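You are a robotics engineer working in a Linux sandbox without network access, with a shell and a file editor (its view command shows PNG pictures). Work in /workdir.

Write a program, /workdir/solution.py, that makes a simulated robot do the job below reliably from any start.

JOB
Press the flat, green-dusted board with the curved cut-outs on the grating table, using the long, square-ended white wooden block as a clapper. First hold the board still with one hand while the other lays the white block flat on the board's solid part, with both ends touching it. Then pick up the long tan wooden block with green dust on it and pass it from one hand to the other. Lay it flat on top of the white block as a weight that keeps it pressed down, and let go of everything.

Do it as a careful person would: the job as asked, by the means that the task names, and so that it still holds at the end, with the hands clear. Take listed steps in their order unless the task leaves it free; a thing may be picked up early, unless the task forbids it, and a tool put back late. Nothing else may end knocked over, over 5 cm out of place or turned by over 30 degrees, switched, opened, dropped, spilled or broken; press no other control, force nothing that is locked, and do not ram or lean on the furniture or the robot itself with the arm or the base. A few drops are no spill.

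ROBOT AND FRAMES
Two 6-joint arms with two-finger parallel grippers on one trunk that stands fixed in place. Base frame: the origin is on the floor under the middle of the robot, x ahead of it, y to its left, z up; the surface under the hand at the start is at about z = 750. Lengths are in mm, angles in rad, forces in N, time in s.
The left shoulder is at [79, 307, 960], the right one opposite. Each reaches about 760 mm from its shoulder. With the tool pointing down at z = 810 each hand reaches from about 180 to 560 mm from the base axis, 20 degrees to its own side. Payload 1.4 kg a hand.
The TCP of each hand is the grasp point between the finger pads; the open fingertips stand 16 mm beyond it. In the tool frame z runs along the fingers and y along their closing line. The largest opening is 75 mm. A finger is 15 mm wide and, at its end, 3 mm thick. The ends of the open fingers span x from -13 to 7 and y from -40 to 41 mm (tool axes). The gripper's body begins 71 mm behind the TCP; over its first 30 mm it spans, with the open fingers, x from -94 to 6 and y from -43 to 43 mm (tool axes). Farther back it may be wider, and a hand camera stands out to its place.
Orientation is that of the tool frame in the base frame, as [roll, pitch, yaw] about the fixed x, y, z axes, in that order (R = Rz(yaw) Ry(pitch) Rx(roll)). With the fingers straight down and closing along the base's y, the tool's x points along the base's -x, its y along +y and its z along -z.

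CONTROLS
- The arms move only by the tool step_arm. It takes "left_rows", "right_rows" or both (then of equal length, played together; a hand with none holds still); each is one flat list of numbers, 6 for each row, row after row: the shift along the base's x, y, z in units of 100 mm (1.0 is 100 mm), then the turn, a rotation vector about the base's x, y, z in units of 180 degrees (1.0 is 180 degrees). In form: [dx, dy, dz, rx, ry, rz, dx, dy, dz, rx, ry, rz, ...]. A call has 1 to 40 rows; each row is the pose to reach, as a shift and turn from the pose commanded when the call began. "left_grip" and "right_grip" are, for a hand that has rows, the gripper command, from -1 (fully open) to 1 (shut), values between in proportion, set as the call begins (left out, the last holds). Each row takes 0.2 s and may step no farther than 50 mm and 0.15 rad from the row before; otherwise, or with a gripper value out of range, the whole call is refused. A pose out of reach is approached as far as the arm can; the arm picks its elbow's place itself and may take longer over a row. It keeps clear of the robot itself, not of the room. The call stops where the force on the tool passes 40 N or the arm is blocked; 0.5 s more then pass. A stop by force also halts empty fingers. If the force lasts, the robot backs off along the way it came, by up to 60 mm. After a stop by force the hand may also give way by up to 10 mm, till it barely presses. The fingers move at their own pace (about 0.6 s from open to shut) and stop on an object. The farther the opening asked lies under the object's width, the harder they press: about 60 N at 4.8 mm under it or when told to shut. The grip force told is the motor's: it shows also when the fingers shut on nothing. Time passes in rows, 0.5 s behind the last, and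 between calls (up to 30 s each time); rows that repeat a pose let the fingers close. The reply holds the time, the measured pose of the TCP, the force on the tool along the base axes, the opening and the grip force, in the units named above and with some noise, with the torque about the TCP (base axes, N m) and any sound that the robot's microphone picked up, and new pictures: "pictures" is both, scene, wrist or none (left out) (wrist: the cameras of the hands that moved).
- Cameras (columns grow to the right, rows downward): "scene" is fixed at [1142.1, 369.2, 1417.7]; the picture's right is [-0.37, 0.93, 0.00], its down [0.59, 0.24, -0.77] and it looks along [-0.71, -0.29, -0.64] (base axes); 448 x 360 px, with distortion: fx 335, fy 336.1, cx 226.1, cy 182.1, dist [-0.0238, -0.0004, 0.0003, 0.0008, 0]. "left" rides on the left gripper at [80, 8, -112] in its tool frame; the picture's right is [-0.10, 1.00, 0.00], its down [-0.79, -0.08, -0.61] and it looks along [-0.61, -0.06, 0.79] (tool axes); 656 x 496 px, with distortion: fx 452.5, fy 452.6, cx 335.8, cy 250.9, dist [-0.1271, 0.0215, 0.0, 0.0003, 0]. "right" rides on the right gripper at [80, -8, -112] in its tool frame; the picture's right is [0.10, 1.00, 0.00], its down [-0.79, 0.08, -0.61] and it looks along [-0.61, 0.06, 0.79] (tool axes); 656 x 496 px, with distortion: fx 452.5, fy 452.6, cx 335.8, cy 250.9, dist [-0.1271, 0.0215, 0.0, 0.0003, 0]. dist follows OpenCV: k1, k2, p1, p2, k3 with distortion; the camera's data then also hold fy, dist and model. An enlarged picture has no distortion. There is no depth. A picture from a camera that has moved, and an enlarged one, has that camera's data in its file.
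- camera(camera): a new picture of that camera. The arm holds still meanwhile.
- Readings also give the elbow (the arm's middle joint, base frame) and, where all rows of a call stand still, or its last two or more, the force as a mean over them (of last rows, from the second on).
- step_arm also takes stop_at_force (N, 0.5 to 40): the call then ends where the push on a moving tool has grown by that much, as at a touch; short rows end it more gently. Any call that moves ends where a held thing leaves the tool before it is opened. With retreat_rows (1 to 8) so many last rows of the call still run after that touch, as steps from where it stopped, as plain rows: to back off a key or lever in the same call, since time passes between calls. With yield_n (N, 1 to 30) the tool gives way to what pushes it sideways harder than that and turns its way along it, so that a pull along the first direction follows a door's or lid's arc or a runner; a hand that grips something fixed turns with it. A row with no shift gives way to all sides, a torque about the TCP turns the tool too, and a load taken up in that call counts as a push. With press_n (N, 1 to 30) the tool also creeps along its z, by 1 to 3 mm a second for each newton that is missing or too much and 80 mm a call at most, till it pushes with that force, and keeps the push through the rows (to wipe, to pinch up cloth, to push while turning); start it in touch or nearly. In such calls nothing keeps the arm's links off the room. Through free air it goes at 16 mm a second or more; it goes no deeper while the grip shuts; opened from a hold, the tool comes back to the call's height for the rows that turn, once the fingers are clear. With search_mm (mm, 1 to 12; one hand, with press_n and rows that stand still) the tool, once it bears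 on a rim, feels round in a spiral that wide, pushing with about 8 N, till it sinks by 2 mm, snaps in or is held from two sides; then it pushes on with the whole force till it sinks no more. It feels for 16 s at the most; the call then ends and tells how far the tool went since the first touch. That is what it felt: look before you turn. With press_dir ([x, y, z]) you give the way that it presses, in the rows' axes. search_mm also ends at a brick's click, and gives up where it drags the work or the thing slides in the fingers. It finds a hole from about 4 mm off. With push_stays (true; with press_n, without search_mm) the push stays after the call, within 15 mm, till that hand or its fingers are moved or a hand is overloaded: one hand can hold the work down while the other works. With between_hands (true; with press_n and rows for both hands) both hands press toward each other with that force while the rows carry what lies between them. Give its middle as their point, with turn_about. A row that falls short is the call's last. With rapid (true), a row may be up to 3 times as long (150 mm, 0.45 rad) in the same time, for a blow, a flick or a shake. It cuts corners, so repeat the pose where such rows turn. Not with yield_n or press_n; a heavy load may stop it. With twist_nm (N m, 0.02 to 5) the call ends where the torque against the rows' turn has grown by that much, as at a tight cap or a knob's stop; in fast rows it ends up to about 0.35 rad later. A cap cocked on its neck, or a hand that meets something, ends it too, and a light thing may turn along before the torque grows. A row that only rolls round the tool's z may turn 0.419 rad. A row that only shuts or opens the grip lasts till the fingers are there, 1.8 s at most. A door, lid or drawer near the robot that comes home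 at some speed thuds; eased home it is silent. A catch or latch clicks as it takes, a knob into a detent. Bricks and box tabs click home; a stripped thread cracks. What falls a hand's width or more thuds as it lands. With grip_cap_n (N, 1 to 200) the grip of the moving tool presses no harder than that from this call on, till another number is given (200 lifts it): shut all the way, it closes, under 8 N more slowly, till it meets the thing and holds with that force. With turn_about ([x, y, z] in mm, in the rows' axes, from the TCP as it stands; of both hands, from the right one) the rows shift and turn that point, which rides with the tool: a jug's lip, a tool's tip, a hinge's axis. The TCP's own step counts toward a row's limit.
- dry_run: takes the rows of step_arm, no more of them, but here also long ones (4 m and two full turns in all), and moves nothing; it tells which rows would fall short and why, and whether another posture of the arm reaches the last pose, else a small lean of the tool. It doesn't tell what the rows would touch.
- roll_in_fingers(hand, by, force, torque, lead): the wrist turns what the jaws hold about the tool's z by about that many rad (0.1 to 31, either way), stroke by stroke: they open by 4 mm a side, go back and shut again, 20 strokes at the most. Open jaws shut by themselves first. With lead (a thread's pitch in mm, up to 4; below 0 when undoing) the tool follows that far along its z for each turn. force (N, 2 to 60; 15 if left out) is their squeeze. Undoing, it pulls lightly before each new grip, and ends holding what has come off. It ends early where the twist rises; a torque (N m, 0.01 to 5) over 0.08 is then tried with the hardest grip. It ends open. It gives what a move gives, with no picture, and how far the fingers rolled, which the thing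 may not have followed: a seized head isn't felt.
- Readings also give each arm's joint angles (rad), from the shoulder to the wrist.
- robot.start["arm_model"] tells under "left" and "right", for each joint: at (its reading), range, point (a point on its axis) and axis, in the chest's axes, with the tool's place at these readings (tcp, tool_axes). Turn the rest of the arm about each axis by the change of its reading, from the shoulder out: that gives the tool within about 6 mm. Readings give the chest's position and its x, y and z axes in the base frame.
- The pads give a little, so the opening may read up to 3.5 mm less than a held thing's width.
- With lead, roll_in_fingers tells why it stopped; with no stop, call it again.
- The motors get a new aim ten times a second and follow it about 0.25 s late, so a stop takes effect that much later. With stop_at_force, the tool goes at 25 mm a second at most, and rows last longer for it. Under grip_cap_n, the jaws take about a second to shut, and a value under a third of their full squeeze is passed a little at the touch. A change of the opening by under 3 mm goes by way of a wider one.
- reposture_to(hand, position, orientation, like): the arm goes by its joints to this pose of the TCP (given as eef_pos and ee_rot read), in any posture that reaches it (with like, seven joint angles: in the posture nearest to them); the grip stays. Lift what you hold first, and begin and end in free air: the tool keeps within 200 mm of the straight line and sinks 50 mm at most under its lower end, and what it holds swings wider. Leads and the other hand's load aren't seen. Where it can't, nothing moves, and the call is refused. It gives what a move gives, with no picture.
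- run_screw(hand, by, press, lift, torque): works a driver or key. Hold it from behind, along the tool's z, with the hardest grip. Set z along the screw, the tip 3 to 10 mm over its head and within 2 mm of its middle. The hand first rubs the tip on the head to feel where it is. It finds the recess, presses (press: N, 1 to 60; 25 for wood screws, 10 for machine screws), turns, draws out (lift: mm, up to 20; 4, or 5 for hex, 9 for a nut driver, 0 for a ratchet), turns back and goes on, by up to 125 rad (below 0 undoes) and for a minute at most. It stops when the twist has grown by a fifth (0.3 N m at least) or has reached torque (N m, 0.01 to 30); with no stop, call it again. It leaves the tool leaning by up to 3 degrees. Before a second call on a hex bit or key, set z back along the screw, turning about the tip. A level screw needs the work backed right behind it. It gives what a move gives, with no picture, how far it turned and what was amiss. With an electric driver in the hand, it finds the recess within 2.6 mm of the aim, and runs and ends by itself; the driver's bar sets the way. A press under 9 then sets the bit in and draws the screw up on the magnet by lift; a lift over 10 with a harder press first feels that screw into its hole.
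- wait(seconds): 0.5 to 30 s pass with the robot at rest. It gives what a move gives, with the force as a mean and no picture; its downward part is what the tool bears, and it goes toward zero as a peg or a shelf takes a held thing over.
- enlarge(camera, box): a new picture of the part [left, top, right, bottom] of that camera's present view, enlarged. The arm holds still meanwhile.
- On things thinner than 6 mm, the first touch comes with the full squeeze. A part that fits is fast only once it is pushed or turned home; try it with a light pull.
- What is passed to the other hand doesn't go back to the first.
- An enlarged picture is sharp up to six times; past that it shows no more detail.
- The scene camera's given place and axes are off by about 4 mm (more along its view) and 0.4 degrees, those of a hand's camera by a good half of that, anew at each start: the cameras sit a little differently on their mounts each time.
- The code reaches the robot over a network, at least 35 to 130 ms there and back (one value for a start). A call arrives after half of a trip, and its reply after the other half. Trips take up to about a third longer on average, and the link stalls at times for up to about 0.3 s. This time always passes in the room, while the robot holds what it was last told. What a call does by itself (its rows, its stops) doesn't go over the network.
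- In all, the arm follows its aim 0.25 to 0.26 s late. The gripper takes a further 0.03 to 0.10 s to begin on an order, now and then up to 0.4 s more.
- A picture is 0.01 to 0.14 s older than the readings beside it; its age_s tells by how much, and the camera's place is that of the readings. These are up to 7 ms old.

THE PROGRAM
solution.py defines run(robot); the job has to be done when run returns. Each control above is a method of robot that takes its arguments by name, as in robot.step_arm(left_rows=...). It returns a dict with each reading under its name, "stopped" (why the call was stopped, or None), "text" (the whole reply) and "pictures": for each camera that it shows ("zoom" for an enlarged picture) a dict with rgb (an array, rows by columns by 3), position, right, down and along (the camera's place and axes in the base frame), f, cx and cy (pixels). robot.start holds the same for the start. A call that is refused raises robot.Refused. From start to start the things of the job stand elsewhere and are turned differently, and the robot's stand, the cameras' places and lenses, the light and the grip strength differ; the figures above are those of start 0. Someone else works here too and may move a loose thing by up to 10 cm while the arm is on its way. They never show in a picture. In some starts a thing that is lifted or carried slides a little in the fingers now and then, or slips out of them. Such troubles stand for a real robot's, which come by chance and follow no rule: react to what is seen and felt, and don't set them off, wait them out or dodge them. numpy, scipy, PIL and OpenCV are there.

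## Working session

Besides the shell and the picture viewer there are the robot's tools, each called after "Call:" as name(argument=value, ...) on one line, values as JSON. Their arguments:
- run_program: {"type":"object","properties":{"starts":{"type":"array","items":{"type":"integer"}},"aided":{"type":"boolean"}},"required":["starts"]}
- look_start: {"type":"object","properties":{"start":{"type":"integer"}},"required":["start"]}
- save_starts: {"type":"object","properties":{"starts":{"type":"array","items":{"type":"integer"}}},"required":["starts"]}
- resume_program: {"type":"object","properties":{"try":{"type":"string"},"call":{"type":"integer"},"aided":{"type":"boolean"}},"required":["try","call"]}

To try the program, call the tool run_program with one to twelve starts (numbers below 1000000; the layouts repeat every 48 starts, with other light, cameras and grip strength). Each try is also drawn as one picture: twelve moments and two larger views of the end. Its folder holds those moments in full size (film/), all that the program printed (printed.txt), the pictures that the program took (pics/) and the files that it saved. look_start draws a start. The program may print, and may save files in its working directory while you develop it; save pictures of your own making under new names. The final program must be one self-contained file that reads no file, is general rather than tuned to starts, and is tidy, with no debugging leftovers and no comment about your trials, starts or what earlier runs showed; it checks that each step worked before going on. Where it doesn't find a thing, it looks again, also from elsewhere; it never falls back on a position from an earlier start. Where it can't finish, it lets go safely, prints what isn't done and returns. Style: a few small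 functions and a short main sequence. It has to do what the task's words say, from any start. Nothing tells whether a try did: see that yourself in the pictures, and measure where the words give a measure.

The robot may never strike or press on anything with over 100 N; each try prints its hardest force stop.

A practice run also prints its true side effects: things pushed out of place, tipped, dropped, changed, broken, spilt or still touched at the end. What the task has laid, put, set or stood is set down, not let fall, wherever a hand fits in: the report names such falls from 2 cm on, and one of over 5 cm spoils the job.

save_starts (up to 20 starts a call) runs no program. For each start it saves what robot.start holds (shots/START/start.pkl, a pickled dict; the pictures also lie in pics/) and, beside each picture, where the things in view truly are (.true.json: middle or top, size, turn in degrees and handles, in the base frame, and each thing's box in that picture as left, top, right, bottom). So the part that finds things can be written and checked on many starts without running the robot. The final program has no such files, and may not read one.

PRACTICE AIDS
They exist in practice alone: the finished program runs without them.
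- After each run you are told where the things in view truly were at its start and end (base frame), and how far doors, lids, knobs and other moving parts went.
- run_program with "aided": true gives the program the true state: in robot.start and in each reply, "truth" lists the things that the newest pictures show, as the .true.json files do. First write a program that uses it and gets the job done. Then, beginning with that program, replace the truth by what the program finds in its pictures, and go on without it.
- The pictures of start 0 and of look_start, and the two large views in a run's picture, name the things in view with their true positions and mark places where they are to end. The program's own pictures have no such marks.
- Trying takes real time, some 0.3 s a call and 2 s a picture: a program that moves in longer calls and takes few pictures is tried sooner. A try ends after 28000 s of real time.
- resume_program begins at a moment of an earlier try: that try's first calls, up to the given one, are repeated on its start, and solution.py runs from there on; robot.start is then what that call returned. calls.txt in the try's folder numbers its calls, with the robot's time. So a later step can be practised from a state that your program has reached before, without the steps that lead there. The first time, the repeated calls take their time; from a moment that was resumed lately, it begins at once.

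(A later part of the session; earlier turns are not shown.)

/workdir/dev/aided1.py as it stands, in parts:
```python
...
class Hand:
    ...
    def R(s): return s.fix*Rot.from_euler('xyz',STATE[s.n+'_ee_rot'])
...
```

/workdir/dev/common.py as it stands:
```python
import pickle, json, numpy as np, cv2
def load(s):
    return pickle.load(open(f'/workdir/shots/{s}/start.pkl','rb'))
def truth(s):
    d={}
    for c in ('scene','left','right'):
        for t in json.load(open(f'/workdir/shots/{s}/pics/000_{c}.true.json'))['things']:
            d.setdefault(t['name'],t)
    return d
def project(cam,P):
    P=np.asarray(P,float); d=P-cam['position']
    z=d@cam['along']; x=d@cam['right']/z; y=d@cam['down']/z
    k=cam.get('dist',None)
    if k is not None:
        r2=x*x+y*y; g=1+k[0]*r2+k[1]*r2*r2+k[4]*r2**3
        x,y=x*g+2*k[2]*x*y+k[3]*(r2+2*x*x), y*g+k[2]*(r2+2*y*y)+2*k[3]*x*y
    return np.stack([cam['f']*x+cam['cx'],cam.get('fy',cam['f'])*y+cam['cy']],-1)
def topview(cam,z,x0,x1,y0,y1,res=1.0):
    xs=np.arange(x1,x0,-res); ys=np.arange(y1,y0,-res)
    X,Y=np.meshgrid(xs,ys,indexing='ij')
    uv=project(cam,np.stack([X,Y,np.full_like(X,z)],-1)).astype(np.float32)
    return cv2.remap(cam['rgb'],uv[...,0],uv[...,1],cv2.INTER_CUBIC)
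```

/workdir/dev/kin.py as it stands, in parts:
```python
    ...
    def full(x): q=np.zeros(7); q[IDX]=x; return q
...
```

View /workdir/dev/a.png

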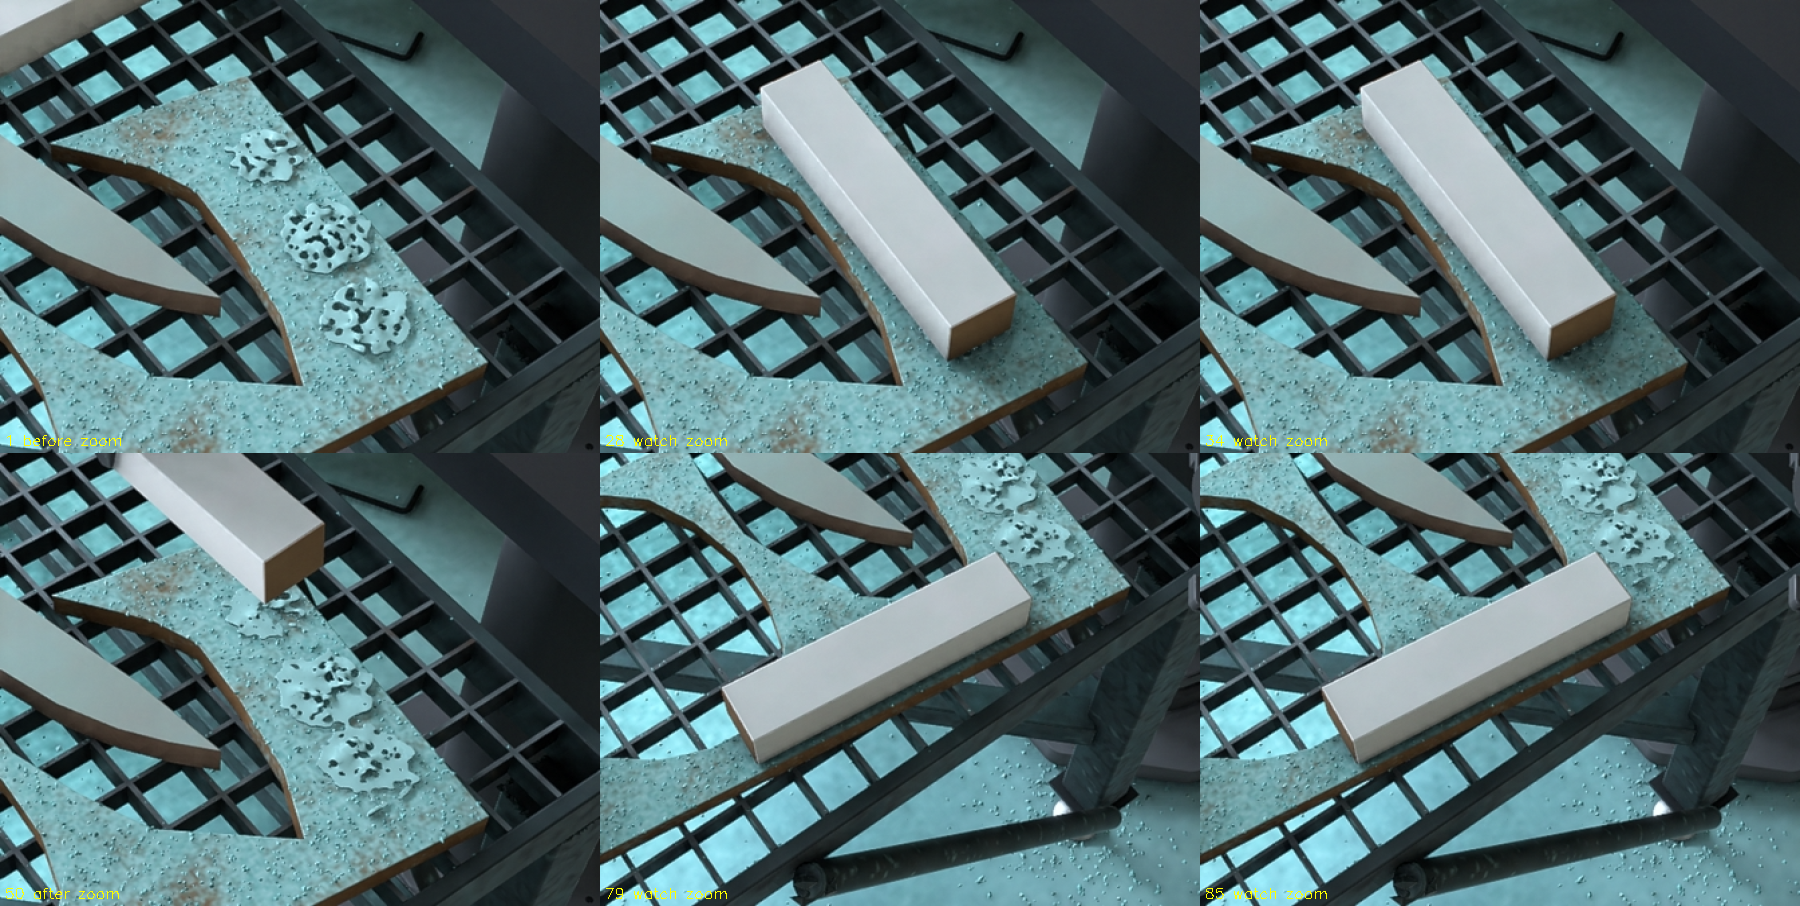

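```bash
cd /workdir/dev; cat > stats.py <<'E'
from grid import *
def feats(rgb):
    a=np.log(rgb.astype(np.float32)+6)
    return np.stack([a[...,0]-a[...,1],a[...,1]-a[...,2],a.mean(-1)],-1)
def samp(c,P):
    uv=project(c,P); H,W=c['rgb'].shape[:2]
    ok=(uv[:,0]>0)&(uv[:,0]<W-1)&(uv[:,1]>0)&(uv[:,1]<H-1)
    uv=np.round(uv[ok]).astype(int)
    return c['rgb'][uv[:,1],uv[:,0]]
def face(t,which,cam):
    L,Wd,Hh=t['size']; R=Rot.from_euler('z',t['yaw'],degrees=True); c=np.array(t['centre'])
    u,v=np.meshgrid(np.linspace(-.4,.4,30),np.linspace(-.2,.2,5)); u=u.ravel(); v=v.ravel()
    d=R.inv().apply(cam['position']-c)
    if which=='top': P=np.c_[u*L,v*Wd,0*u+Hh/2]
    elif which=='side':
        if abs(d[1])/np.linalg.norm(d)<0.4: return np.zeros((0,3))
        P=np.c_[u*L,0*u+np.sign(d[1])*Wd/2,v*Hh]
    return R.apply(P)+c
rows=[]
for s in range(48):
    st=load(s); t=truth(s); c=st['pictures']['scene']; line='%2d '%s
    for n,w in (('white wooden block','top'),('white wooden block','side'),('dusty wooden block','top'),('dusty wooden block','side')):
        P=face(t[n],w,c)
        line+=(' '*19 if not len(P) else '%5.2f %5.2f %4d | '%(*np.median(feats(samp(c,P)),0)[:2],np.median(samp(c,P))))
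    b=np.array(t['routed offcut']['centre'])+[0,0,11]
    P=b+np.c_[np.random.uniform(-130,-20,100),np.random.uniform(90,130,100),np.zeros(100)]
    line+='%5.2f %5.2f %4d | '%(*np.median(feats(samp(c,P)),0)[:2],np.median(samp(c,P)))
    if 'thin wooden sliver' in t:
        P=np.array(t['thin wooden sliver']['centre'])+np.c_[np.random.uniform(8,20,50),np.random.uniform(-50,20,50),np.zeros(50)+14]
        line+='%5.2f %5.2f %4d | '%(*np.median(feats(samp(c,P)),0)[:2],np.median(samp(c,P)))
    else: line+=' '*19
    for h in ('right','left'):
        a=st['pictures'][h]['rgb'][440:490,150:500].reshape(-1,3)
        line+='%5.2f %5.2f %4d | '%(*np.median(feats(a),0)[:2],np.median(a))
    print(line)
E
echo "   white top          white side         dusty top          dusty side         board              sliver             R gripper          L gripper"; python3 stats.py
```

```text
   white top          white side         dusty top          dusty side         board              sliver             R gripper          L gripper
 0  0.04  0.07  202 |  0.06  0.14   91 | -0.08  0.12  164 |                    -0.18  0.07  144 | -0.06  0.09  161 | -0.04  0.06   27 | -0.03  0.06   26 | 
 1 -0.03  0.03  202 |  0.00  0.10  101 | -0.14  0.10  167 |  0.14  0.33  139 | -0.24  0.04  149 | -0.14  0.05  163 |  0.00  0.00   33 | -0.06  0.03   25 | 
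 2 -0.02  0.02  191 |  0.02  0.11   91 | -0.11  0.09  157 |  0.14  0.31  137 | -0.24  0.02  138 | -0.12  0.04  157 |  0.00  0.00   26 |  0.00  0.07   20 | 
 3 -0.06 -0.03  204 | -0.01  0.07  100 | -0.16  0.04  162 |                    -0.29 -0.02  149 | -0.15 -0.01  166 |  0.00  0.00   34 | -0.03  0.00   25 | 
 4 -0.02  0.02  171 |                    -0.14  0.07  150 |                    -0.25  0.03  123 | -0.13  0.03  136 |  0.00  0.04   25 | -0.08  0.00   21 | 
 5  0.03  0.03  194 |                    -0.09  0.07  166 |                    -0.19  0.03  141 | -0.08  0.04  157 |  0.04  0.07   20 |  0.03  0.03   25 | 
 6  0.03  0.00  202 |  0.07  0.07   88 | -0.07  0.06  164 |  0.18  0.35   68 | -0.20  0.01  146 | -0.07  0.02  166 | -0.04  0.00   19 |  0.00  0.00   23 | 
 7 -0.02 -0.01  164 |                    -0.17  0.03  129 |                    -0.26 -0.01  117 | -0.13  0.01  129 |  0.04  0.00   17 | -0.04 -0.03   18 | 
 8  0.01  0.02  202 |  0.02  0.05   89 | -0.06  0.10  153 |  0.19  0.35   61 | -0.22  0.02  140 | -0.09  0.04  151 |  0.04  0.05   32 | -0.06  0.00   24 | 
 9 -0.00  0.00  251 |                    -0.11  0.05  210 |  0.21  0.38   87 | -0.21  0.01  171 | -0.10  0.01  197 |  0.03  0.04   26 | -0.10  0.00   21 | 
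10  0.01  0.03  211 |  0.05  0.07   96 | -0.07  0.09  150 |  0.20  0.38   83 | -0.21  0.03  146 | -0.07  0.05  168 |  0.00  0.03   22 |  0.03  0.04   21 | 
11  0.01  0.03  187 |  0.03  0.11   74 | -0.09  0.09  152 |  0.21  0.41   55 | -0.22  0.04  133 | -0.10  0.05  148 |  0.08  0.10   16 |  0.00  0.07   20 | 
12  0.02  0.05  164 |  0.04  0.04  233 | -0.10  0.10  141 |                    -0.22  0.05  125 | -0.09  0.07  127 |  0.00  0.04   21 | -0.07  0.00   20 | 
13  0.00  0.00  147 |  0.01 -0.01  151 | -0.12  0.06  127 |  0.16  0.30  123 | -0.25  0.01  119 |  0.20  0.11   60 | -0.02 -0.04   17 | -0.03  0.00   22 | 
14 -0.03 -0.01  149 |                    -0.15  0.05  125 |                    -0.26  0.01  103 | -0.15  0.02  124 |  0.00  0.07   17 | -0.11  0.00   20 | 
15  0.01 -0.04  183 |                    -0.11  0.01  164 |                    -0.23 -0.03  140 | -0.10 -0.02  155 |  0.00  0.00   21 |  0.00  0.00   35 | 
16  0.00  0.00  255 |  0.06  0.15  122 | -0.07  0.13  201 |  0.00  0.01  253 | -0.20  0.06  203 | -0.08  0.08  211 |  0.00  0.11   22 |  0.00  0.06   29 | 
17  0.02  0.04  166 |  0.03  0.09   74 | -0.10  0.10  138 |                    -0.22  0.05  115 | -0.09  0.07  128 |  0.00  0.00   17 |  0.05  0.08   19 | 
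18  0.01  0.01  195 |  0.02 -0.01  239 | -0.10  0.06  159 |  0.18  0.34   73 | -0.24  0.02  124 |                     0.00  0.04   20 | -0.06  0.03   23 | 
19  0.02  0.02  178 |                    -0.10  0.07  157 |  0.21  0.36   67 | -0.22  0.03  135 | -0.09  0.04  139 |  0.00  0.00   14 | -0.05  0.04   20 | 
20 -0.01  0.00  167 |                    -0.14  0.06  146 |                    -0.23  0.01  119 | -0.12  0.02  127 |  0.00  0.09   20 |  0.00  0.06   19 | 
21  0.01  0.04  160 |                    -0.11  0.10  139 |  0.17  0.32  177 | -0.22  0.05  116 | -0.10  0.07  124 | -0.02  0.06   15 | -0.10  0.00   16 | 
22  0.01  0.02  161 |                    -0.11  0.07  127 |                    -0.21  0.03  117 | -0.10  0.04  129 |  0.00  0.00   35 | -0.04  0.02   28 | 
23  0.00  0.00  220 |  0.06  0.09  106 | -0.10  0.06  184 |  0.18  0.31  114 | -0.23  0.02  156 | -0.10  0.02  179 |  0.03  0.00   19 | -0.04  0.00   20 | 
24  0.02  0.03  149 |  0.03  0.02  155 | -0.08  0.09  121 |  0.18  0.36   42 | -0.22  0.05   87 |                    -0.03  0.00   20 | -0.03  0.03   21 | 
25  0.01  0.02  170 |                    -0.11  0.08  140 |  0.17  0.34  118 | -0.23  0.02  121 | -0.11  0.03  138 |  0.00  0.00   20 |  0.00  0.03   25 | 
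26  0.05  0.06  178 |  0.05  0.05  227 | -0.07  0.11  153 |                    -0.17  0.07  127 | -0.04  0.08  139 | -0.02  0.07   19 | -0.07  0.05   26 | 
27  0.03  0.02  217 |  0.07  0.09  100 | -0.06  0.07  178 |  0.20  0.35   80 | -0.19  0.02  156 | -0.07  0.04  172 |  0.00  0.05   25 | -0.06 -0.01   25 | 
28 -0.03 -0.02  162 |                    -0.14  0.04  134 |                    -0.29 -0.01  127 | -0.14  0.00  136 |  0.00  0.04   18 | -0.04  0.00   21 | 
29 -0.01 -0.03  142 |                    -0.14  0.03  124 |                    -0.27 -0.03  110 | -0.13 -0.01  125 |  0.00  0.00   18 |  0.05  0.03   30 | 
30 -0.02 -0.00  217 |                    -0.12  0.06  177 |                    -0.25  0.00  154 | -0.13  0.02  177 |  0.09  0.07   24 | -0.08  0.00   19 | 
31  0.02  0.05  207 |  0.00  0.05  165 | -0.09  0.10  175 |  0.22  0.41   69 | -0.21  0.05  143 | -0.09  0.06  162 |  0.02  0.07   19 |  0.04  0.04   24 | 
32  0.06  0.07  201 |  0.09  0.12   86 | -0.04  0.12  164 |  0.23  0.41   83 | -0.17  0.07  146 | -0.04  0.09  153 |  0.00  0.03   21 | -0.04  0.02   22 | 
33  0.02  0.04  224 |  0.03  0.07   96 | -0.08  0.10  183 |  0.19  0.36  105 | -0.21  0.04  168 | -0.08  0.06  167 | -0.03  0.09   25 | -0.08  0.00   18 | 
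34  0.01  0.03  216 |  0.01  0.04  177 | -0.09  0.09  188 |  0.17  0.35   69 | -0.21  0.04  134 | -0.08  0.04  174 |  0.02  0.04   20 | -0.03  0.02   29 | 
35  0.03  0.05  186 |                    -0.09  0.10  152 |                    -0.23  0.05  141 | -0.08  0.06  150 |  0.00  0.07   19 | -0.06  0.05   29 | 
36  0.01  0.03  188 |  0.01  0.03  134 | -0.10  0.09  134 |                    -0.21  0.04  121 | -0.05  0.05  134 | -0.04  0.03   21 | -0.05  0.00   15 | 
37  0.02  0.06  188 |  0.04  0.12   89 | -0.08  0.12  155 |                    -0.19  0.07  132 | -0.06  0.08  147 |  0.00  0.07   21 |  0.00  0.04   18 | 
38  0.04  0.05  154 |                     0.04  0.21  102 |  0.18  0.33   49 | -0.20  0.06  107 | -0.05  0.07  119 | -0.04  0.08   16 | -0.08  0.04   20 | 
39  0.01  0.03  157 |                    -0.10  0.10  130 |                    -0.22  0.04  111 | -0.10  0.05  126 |  0.00  0.07   16 | -0.04  0.04   20 | 
40  0.01  0.04  180 | -0.03  0.07   72 | -0.04  0.13  143 |  0.17  0.36   57 | -0.23  0.04  129 | -0.10  0.05  142 |  0.00  0.07   13 | -0.07  0.03   22 | 
41  0.00  0.03  237 |  0.03  0.09  106 | -0.08  0.10  179 |  0.16  0.36   74 | -0.22  0.04  178 | -0.11  0.05  192 |  0.00  0.00   19 | -0.04  0.04   21 | 
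42  0.02  0.03  189 |  0.05  0.10   82 | -0.08  0.11  151 |  0.18  0.35  109 | -0.20  0.04  137 | -0.09  0.05  156 |  0.01  0.09   21 |  0.00  0.03   25 | 
43  0.02 -0.01  159 |                    -0.09  0.05  136 |  0.17  0.31   97 | -0.21  0.00  120 | -0.09  0.01  131 |  0.00  0.00   20 | -0.04  0.00   18 | 
44  0.06  0.04  198 |  0.06  0.09   88 | -0.05  0.10  169 |                    -0.17  0.05  141 | -0.05  0.06  161 | -0.06  0.00   19 | -0.03  0.01   24 | 
45 -0.03  0.00  162 |                    -0.17  0.05  135 |                    -0.28  0.01  108 | -0.15  0.02  122 | -0.03  0.03   26 | -0.05  0.04   18 | 
46  0.02  0.03  141 |                    -0.01  0.15  107 |  0.18  0.35   66 | -0.22  0.04   94 | -0.09  0.05  107 |  0.07  0.05   26 |  0.04  0.09   15 | 
47 -0.01  0.02  217 |  0.01  0.08   98 | -0.10  0.08  174 |  0.16  0.37   68 | -0.23  0.03  157 | -0.11  0.04  173 |  0.00  0.03   21 | -0.04  0.03   19 | 
```

```bash
cd /workdir/dev; cat > vis.py <<'E'
import numpy as np, cv2
from scipy.spatial.transform import Rotation as Rot
TABLE=750.
def ramp(v,a,b): return np.clip((v-a)/(b-a),0,1)
def hues(rgb):
    a=np.log(cv2.GaussianBlur(rgb.astype(np.float32),(0,0),0.7)+6)
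    light=np.exp(a.mean(2))
    return a[...,0]-a[...,1],a[...,0]-a[...,2],light
def whiteness(rgb):
    red,warm,light=hues(rgb)
    return ramp(red,-0.19,-0.03)*ramp(warm,0.45,0.25)*(0.6*ramp(light,40,75)+0.4*ramp(light,75,150))
def tanness(rgb):
    red,warm,light=hues(rgb)
    return ramp(warm,-0.22,0.3)*ramp(light,28,55)
def greenness(rgb):
    red,warm,light=hues(rgb)
    return ramp(warm,0.2,0)*ramp(red,-0.02,-0.12)*ramp(light,40,80)
class Thing:
    def __init__(s,name,colour,outline,height,sides):
        s.name,s.colour,s.height=name,colour,height
        top=np.c_[outline,np.full(len(outline),height/2)]; low=top-[0,0,height]
        faces=[top]+[np.array([top[i],low[i],low[i-len(top)+1],top[i-len(top)+1]]) for i in sides]
        rim=[]
        for f in faces:
            n=np.cross(f,np.roll(f,-1,0)).sum(0); n/=np.linalg.norm(n)
            for a,b in zip(f,np.roll(f,-1,0)):
                L=np.linalg.norm(b-a); k=max(1,round(L/4))
                rim+=[(a+(b-a)*(i+.5)/k,np.cross(n,b-a)/L,n) for i in range(k)]
        s.rim=np.array(rim,np.float32); s.faces=faces
def rect(l,w): return np.array([(l,w),(-l,w),(-l,-w),(l,-w)])/2
WHITE=Thing('white block',whiteness,rect(235,50),48,(0,2))
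DUSTY=Thing('dusty block',tanness,rect(228,50),45,(0,1,2,3))
OUT=np.array([(-262,168),(286,112),(268,55),(242,10),(206,-25),(194,8),(160,52),(110,88),(55,97),(15,78),(-8,40),(-19,-10),(-16,-70),(8,-122),(62,-170),(-46,-172),(-37,-95),(-38,-48),(-77,42),(-152,110),(-176,45),(-190,-50),(-172,-90),(-135,-145),(-286,-122)],float)[::-1]
BOARD=Thing('board',greenness,OUT,22,())
def axes(c): return np.array([c['right'],c['down'],c['along']])
def pixels(c,x,y,z):
    z=np.where(z>15,z,np.nan); x,y=x/z,y/z
    k1,k2=map(float,c.get('dist',(0,0))[:2]); r=x*x+y*y; g=1+r*(k1+k2*r)
    return c['f']*g*x+c['cx'],c.get('fy',c['f'])*g*y+c['cy']
def contrast(c,mask,rim,centres,turns,reach):
    R=(axes(c)@turns).astype(np.float32); t=((centres-c['position'])@axes(c).T).astype(np.float32)
    eye=-np.einsum('nij,ni->nj',R,t)
    facing=eye@rim[:,2].T>(rim[:,0]*rim[:,2]).sum(1)
    val=[]
    for side in (reach,-reach):
        p=R@(rim[:,0]+side*rim[:,1]).T+t[:,:,None]
        u,v=pixels(c,*p.transpose(1,0,2))
        val.append(cv2.remap(mask,np.nan_to_num(u,nan=-9),np.nan_to_num(v,nan=-9),cv2.INTER_LINEAR,borderValue=np.nan))
    return np.where(facing,val[0],np.nan),np.where(facing,val[1],np.nan)
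def fit(c,thing,centre,turn,spread,tries=3000,seed=0):
    rng=np.random.default_rng(seed); spread=np.array(spread,float); centre=np.asarray(centre,float)
    mask=thing.colour(c['rgb']); scale=c['f']/np.linalg.norm(centre-c['position'])
    def poses(x):
        d=x*spread
        return centre+turn.apply(d[:,:3]),turn*Rot.from_euler('xyz',d[:,3:],degrees=True)
    x=rng.uniform(-1,1,(tries,6))
    for reach in (12,12,9,9,6,6,4,4,3,3,2,2,1.5,1.5):
        soft=cv2.GaussianBlur(mask,(0,0),max(0.5,0.4*reach*scale)); rim=thing.rim[::int(np.ceil(reach/2.5))]
        r=max(reach,1.5/scale)
        sc=[]
        for part in np.array_split(x,len(x)//4000+1):
            p,R=poses(part); a,b=contrast(c,soft,rim,p,R.as_matrix(),r); sc.append(np.nansum(a-b,1)/len(rim))
        sc=np.concatenate(sc)-0.002*(x**2).sum(1)
        best=x[np.argsort(-sc)[:60]]
        jit=np.minimum(np.array([1,.5,.5,.5,.3,.3])*reach/np.maximum(spread,1e-6),0.3)
        i=(rng.random((3,700))**2*60).astype(int)
        x=np.r_[best,np.clip(best[i[0]]+0.5*(best[i[1]]-best[i[2]])*(rng.random((700,1))<.5)+jit*rng.normal(size=(700,6))*rng.random((700,1)),-1,1)]
    p,R=poses(best[:1]); a,b=contrast(c,cv2.GaussianBlur(mask,(0,0),max(.5,1.2*scale)),thing.rim,p,R.as_matrix(),max(3,1.5/scale))
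    seen=np.isfinite(a-b).sum()
    return p[0],R[0],dict(score=np.nansum(a-b)/max(seen,1),fill=np.nanmean(a) if seen else 0,seen=seen/len(thing.rim))
def draw(c,thing,p,R,im=None,col=(255,0,255),k=1):
    im=c['rgb'].copy() if im is None else im
    P=R.apply(thing.rim[:,0])+p; vis=((c['position']-P)*R.apply(thing.rim[:,2])).sum(1)>0
    u,v=pixels(c,*((P-c['position'])@axes(c).T).T)
    for a,b in zip(u[vis],v[vis]):
        if np.isfinite(a) and abs(a)<5000 and abs(b)<5000: cv2.circle(im,(int(round((a+.5)*k-.5)),int(round((b+.5)*k-.5))),1 if c['f']/np.linalg.norm(p-c['position'])>1 else 0,col,-1)
    return im
E
cat > t_scene.py <<'E'
from common import *
from vis import *
import time,sys
for s in range(48):
    st=load(s); t=truth(s); c=st['pictures']['scene']; line='%2d '%s; t0=time.time()
    for th,n,cen,sp,tr in ((BOARD,'routed offcut',(620,80,761),(220,220,0,0,0,30),8000),(WHITE,'white wooden block',(430,-170,774),(280,480,0,0,0,100),40000),(DUSTY,'dusty wooden block',(430,-170,772.5),(280,480,0,0,0,100),40000)):
        p,R,q=fit(c,th,cen,Rot.identity(),sp,tr)
        e=p-t[n]['centre']; y=(R.as_euler('xyz',degrees=True)[2]-t[n]['yaw']+90)%180-90
        line+='%4.0f %4.0f %5.1f  %.2f %.2f %s| '%(e[0],e[1],y,q['score'],q['fill'],'BAD' if np.hypot(*e[:2])>20 or abs(y)>8 else '   ')
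    print(line,'%.1f'%(time.time()-t0),flush=True)
E
python3 t_scene.py
```

```text
Traceback (most recent call last):
  File "/workdir/dev/t_scene.py", line 7, in <module>
    p,R,q=fit(c,th,cen,Rot.identity(),sp,tr)
          ~~~^^^^^^^^^^^^^^^^^^^^^^^^^^^^^^^
  File "/workdir/dev/vis.py", line 62, in fit
    p,R=poses(part); a,b=contrast(c,soft,rim,p,R.as_matrix(),r); sc.append(np.nansum(a-b,1)/len(rim))
                         ~~~~~~~~^^^^^^^^^^^^^^^^^^^^^^^^^^^^^^
  File "/workdir/dev/vis.py", line 48, in contrast
    val.append(cv2.remap(mask,np.nan_to_num(u,nan=-9),np.nan_to_num(v,nan=-9),cv2.INTER_LINEAR,borderValue=np.nan))
               ~~~~~~~~~^^^^^^^^^^^^^^^^^^^^^^^^^^^^^^^^^^^^^^^^^^^^^^^^^^^^^^^^^^^^^^^^^^^^^^^^^^^^^^^^^^^^^^^^^^
cv2.error: OpenCV(4.12.0) /io/opencv/modules/imgproc/src/imgwarp.cpp:1821: error: (-215:Assertion failed) ((map1.type() == CV_32FC2 || map1.type() == CV_16SC2) && map2.empty()) || (map1.type() == CV_32FC1 && map2.type() == CV_32FC1) in function 'remap'
```

```bash
cd /workdir/dev; python3 - <<'E'
s=open('vis.py').read()
s=s.replace("p=R@(rim[:,0]+side*rim[:,1]).T+t[:,:,None]","p=R@(rim[:,0]+float(side)*rim[:,1]).T+t[:,:,None]")
open('vis.py','w').write(s)
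E
python3 t_scene.py
```

```text
 0   -7    5  -0.2  0.55 0.89    |   -6   -6   0.4  0.30 0.86    |   57  353  73.9  0.14 0.59 BAD|  2.4
 1   -6    1  -0.1  0.62 0.97    |   -4   -5   0.8  0.33 0.87    | -197  260  -7.7  0.19 0.76 BAD|  2.5
 2   -4   -1  -0.6  0.50 0.99    |   -3   -8  -0.7  0.35 0.85    | -170  302  -2.3  0.20 0.61 BAD|  3.1
 3    5    5  -0.8  0.30 0.99    |    6    1  -1.0  0.27 0.72    |   18   -0  -1.1  0.09 0.38    |  3.2
 4   -1    4  -0.2  0.61 0.94    |    3   -0   0.3  0.39 0.88    | -259  204 -68.8  0.22 0.89 BAD|  3.2
 5   -8    2  -0.3  0.69 0.93    |   -7   -2   0.3  0.37 0.84    | -173  179  34.8  0.21 0.90 BAD|  3.4
 6   -1   -0  -0.6  0.62 0.93    |    1   -4   0.3  0.33 0.85    |  150  273 -39.4  0.17 0.53 BAD|  3.5
 7   -6   10  -0.0  0.44 0.89    |    1    6  -0.3  0.37 0.78    | -178   99  78.9  0.24 0.80 BAD|  3.7
 8    0   -3  -0.1  0.48 0.96    |    2  -15  -0.1  0.29 0.86    |    5  -14  -0.1  0.20 0.69    |  3.4
 9   -4    5  -0.3  0.48 0.99    |    3    8   0.2  0.27 0.90    |    3    9  -0.8  0.18 0.71    |  2.4
10   13    5  -0.4  0.66 0.88    |   19    7   0.3  0.39 0.82 BAD| -107  277 -65.3  0.25 0.96 BAD|  2.0
11   -4   -3  -1.0  0.64 0.96    |   -6   -9  -0.8  0.30 0.81    | -106  214  89.1  0.24 0.84 BAD|  3.0
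12    4    4  -0.7  0.51 0.92    |    6    2  -0.3  0.42 0.93    |    6    2   0.2  0.21 0.76    |  3.3
13    8   -5  -0.2  0.50 0.93    |    9   -7   0.6  0.37 0.90    |   11   -8  -0.4  0.23 0.69    |  3.2
14   -8   -1  -0.4  0.56 0.91    |   -9   -3  -0.1  0.32 0.78    | -219   24  59.0  0.20 0.67 BAD|  3.2
15   -5   -0  -0.1  0.49 0.97    |    1   -3  -0.4  0.29 0.84    | -276   -6  52.6  0.13 0.95 BAD|  3.4
16   -4   -6   0.2  0.67 0.89    |   -1   -7   1.0  0.32 0.92    | -159  115  82.1  0.16 0.93 BAD|  3.5
17    7   13  -0.2  0.57 0.94    |    9    8   0.3  0.35 0.77    | -121  262  53.3  0.23 0.84 BAD|  3.2
18   -1   -1  -0.6  0.56 0.85    |    4    0   0.7  0.36 0.96    |   -3   -2   0.5  0.27 0.71    |  3.4
19   -3    4  -0.3  0.42 0.91    |   -1    1  -0.2  0.41 0.90    |   -2    0  -0.2  0.20 0.76    |  3.6
20    4    3  -0.2  0.63 0.95    |    6   -2   0.2  0.37 0.97    |    6   -3   0.4  0.14 0.64    |  3.4
21   -3    5  -0.6  0.47 0.96    |   -1    1   1.4  0.33 0.93    |    2   -0   1.0  0.17 0.72    |  3.1
22   -4    3  -0.3  0.71 0.92    |   -2   -0  -0.4  0.32 0.78    |  109  186 -61.3  0.16 0.63 BAD|  2.4
23   -2    0  -0.5  0.63 0.97    |   -3   -4  -0.2  0.31 0.90    |    7    3  -3.1  0.21 0.73    |  2.2
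24   -1   -6  -0.8  0.43 0.88    |   -0   -8   0.2  0.44 0.94    |    0  -11   0.4  0.20 0.66    |  2.6
25   -1   -2   0.0  0.55 0.94    |    5   -4  -0.4  0.42 0.77    |    7   -3  -1.0  0.22 0.74    |  3.1
26    1   13  -0.6  0.53 0.88    |    2    6  -0.2  0.37 0.97    |    3    4   0.8  0.19 0.78    |  3.0
27   -3    1  -0.3  0.62 0.96    |   -3   -2  -0.5  0.35 0.87    |    2   -2  -2.0  0.24 0.76    |  3.4
28    1   -4   0.1  0.54 0.92    |    7   -7   0.7  0.34 0.77    | -143   -1  39.1  0.22 0.85 BAD|  3.3
29   -3    5  -0.2  0.62 0.92    |    1   -1   0.0  0.39 0.78    |   -0   -3   0.6  0.16 0.62    |  3.4
30  -10   -3  -0.4  0.59 0.96    |  -21  -16  -0.1  0.29 0.87 BAD| -174  180  21.3  0.17 0.89 BAD|  3.4
31    4    1  -0.2  0.61 0.94    |    7   -0   0.7  0.36 0.95    |   10    2  -0.2  0.24 0.78    |  2.9
32    4   -2  -0.4  0.51 0.94    |    7   -7  -0.1  0.38 0.85    |    5   -3   1.1  0.24 0.81    |  2.9
33   -4   -2  -0.5  0.56 0.96    |   -2   -8  -0.6  0.30 0.88    |    3   -7   2.9  0.19 0.79    |  3.0
34   -8    3  -0.6  0.49 0.85    |   -7    0   1.2  0.35 0.98    |   -3    2  -0.9  0.21 0.76    |  2.6
35   -3   -2   0.3  0.57 0.96    |   -1   -8   0.4  0.32 0.82    | -235  248  42.1  0.24 0.91 BAD|  2.0
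36  -22    3  -0.6  0.58 0.93 BAD|  -29   -4   0.7  0.34 0.96 BAD| -154  421 -11.5  0.20 0.44 BAD|  2.1
37    7   12  -0.8  0.69 0.94    |   10   15  -0.6  0.35 0.80    | -159  624 -34.8  0.19 0.92 BAD|  2.3
38  -18   -2  -0.5  0.47 0.83    |  -17  -10   0.3  0.42 0.75 BAD|  -19  -18   0.5  0.24 0.81 BAD|  2.4
39    6    6  -0.5  0.55 0.88    |    6    6  -0.3  0.35 0.77    | -142  163  80.3  0.22 0.78 BAD|  2.2
40   -6   -5  -0.5  0.61 0.95    |   -7  -15   0.3  0.34 0.81    | -245  303 -75.8  0.22 0.91 BAD|  2.3
41  -10   -2  -0.7  0.59 0.94    |  -14  -12  -0.8  0.35 0.89    |   -9  -13  -0.3  0.22 0.71    |  2.9
42   -9   -1  -0.4  0.64 0.96    |   -7   -6  -0.0  0.36 0.83    |   -5   -5   2.5  0.18 0.77    |  2.6
43   -4   12  -0.3  0.51 0.96    |   -2    6  -0.8  0.33 0.79    |   -0    9   0.8  0.21 0.68    |  2.2
44   -5    6  -0.4  0.39 0.97    |   -2    1   0.0  0.34 0.85    |  -93  205 -52.3  0.15 0.59 BAD|  2.0
45    1    6  -0.8  0.60 0.89    |    0    6  -0.3  0.40 0.91    |   -7   11  -0.2  0.15 0.44    |  3.1
46  -16   -1  -0.4  0.50 0.83    |  -11  -12   0.1  0.33 0.70    |  -15  -14   1.0  0.33 0.76 BAD|  3.0
47  -12   -1  -0.7  0.62 0.94    |  -12   -8  -0.3  0.35 0.87    |   -8   -5   0.9  0.22 0.74    |  2.8
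```

```bash
cd /workdir/dev; cat > t_mask.py <<'E'
from common import *
from vis import *
L=pickle.load(open('/workdir/runs/007_start0/log.pkl','rb'))
ims=[p['rgb'] for i,(t,r) in enumerate(L) if i for c,p in r.get('pictures',{}).items()]
Z=dict(pickle.load(open('/workdir/runs/005_start3/log.pkl','rb')))
pics=[cv2.resize(load(14)['pictures']['scene']['rgb'][90:280,60:340],(656,496)),cv2.resize(Z['blocks']['pictures']['zoom']['rgb'],(656,496)),load(16)['pictures']['right']['rgb'],ims[17],ims[14]]
def yellow(rgb):
    red,warm,light=hues(rgb)
    return ramp(warm-red,0.1,0.28)*ramp(light,25,45)
rows=[]
for p in pics:
    ms=[whiteness(p),tanness(p),yellow(p),greenness(p)]
    rows.append(np.hstack([p]+[np.dstack([m*255]*3).astype(np.uint8) for m in ms]))
cv2.imwrite('a.png',cv2.resize(np.vstack(rows),None,fx=.55,fy=.55,interpolation=cv2.INTER_AREA)[:,:,::-1])
E
python3 t_mask.py
```

```text
(no output)
```

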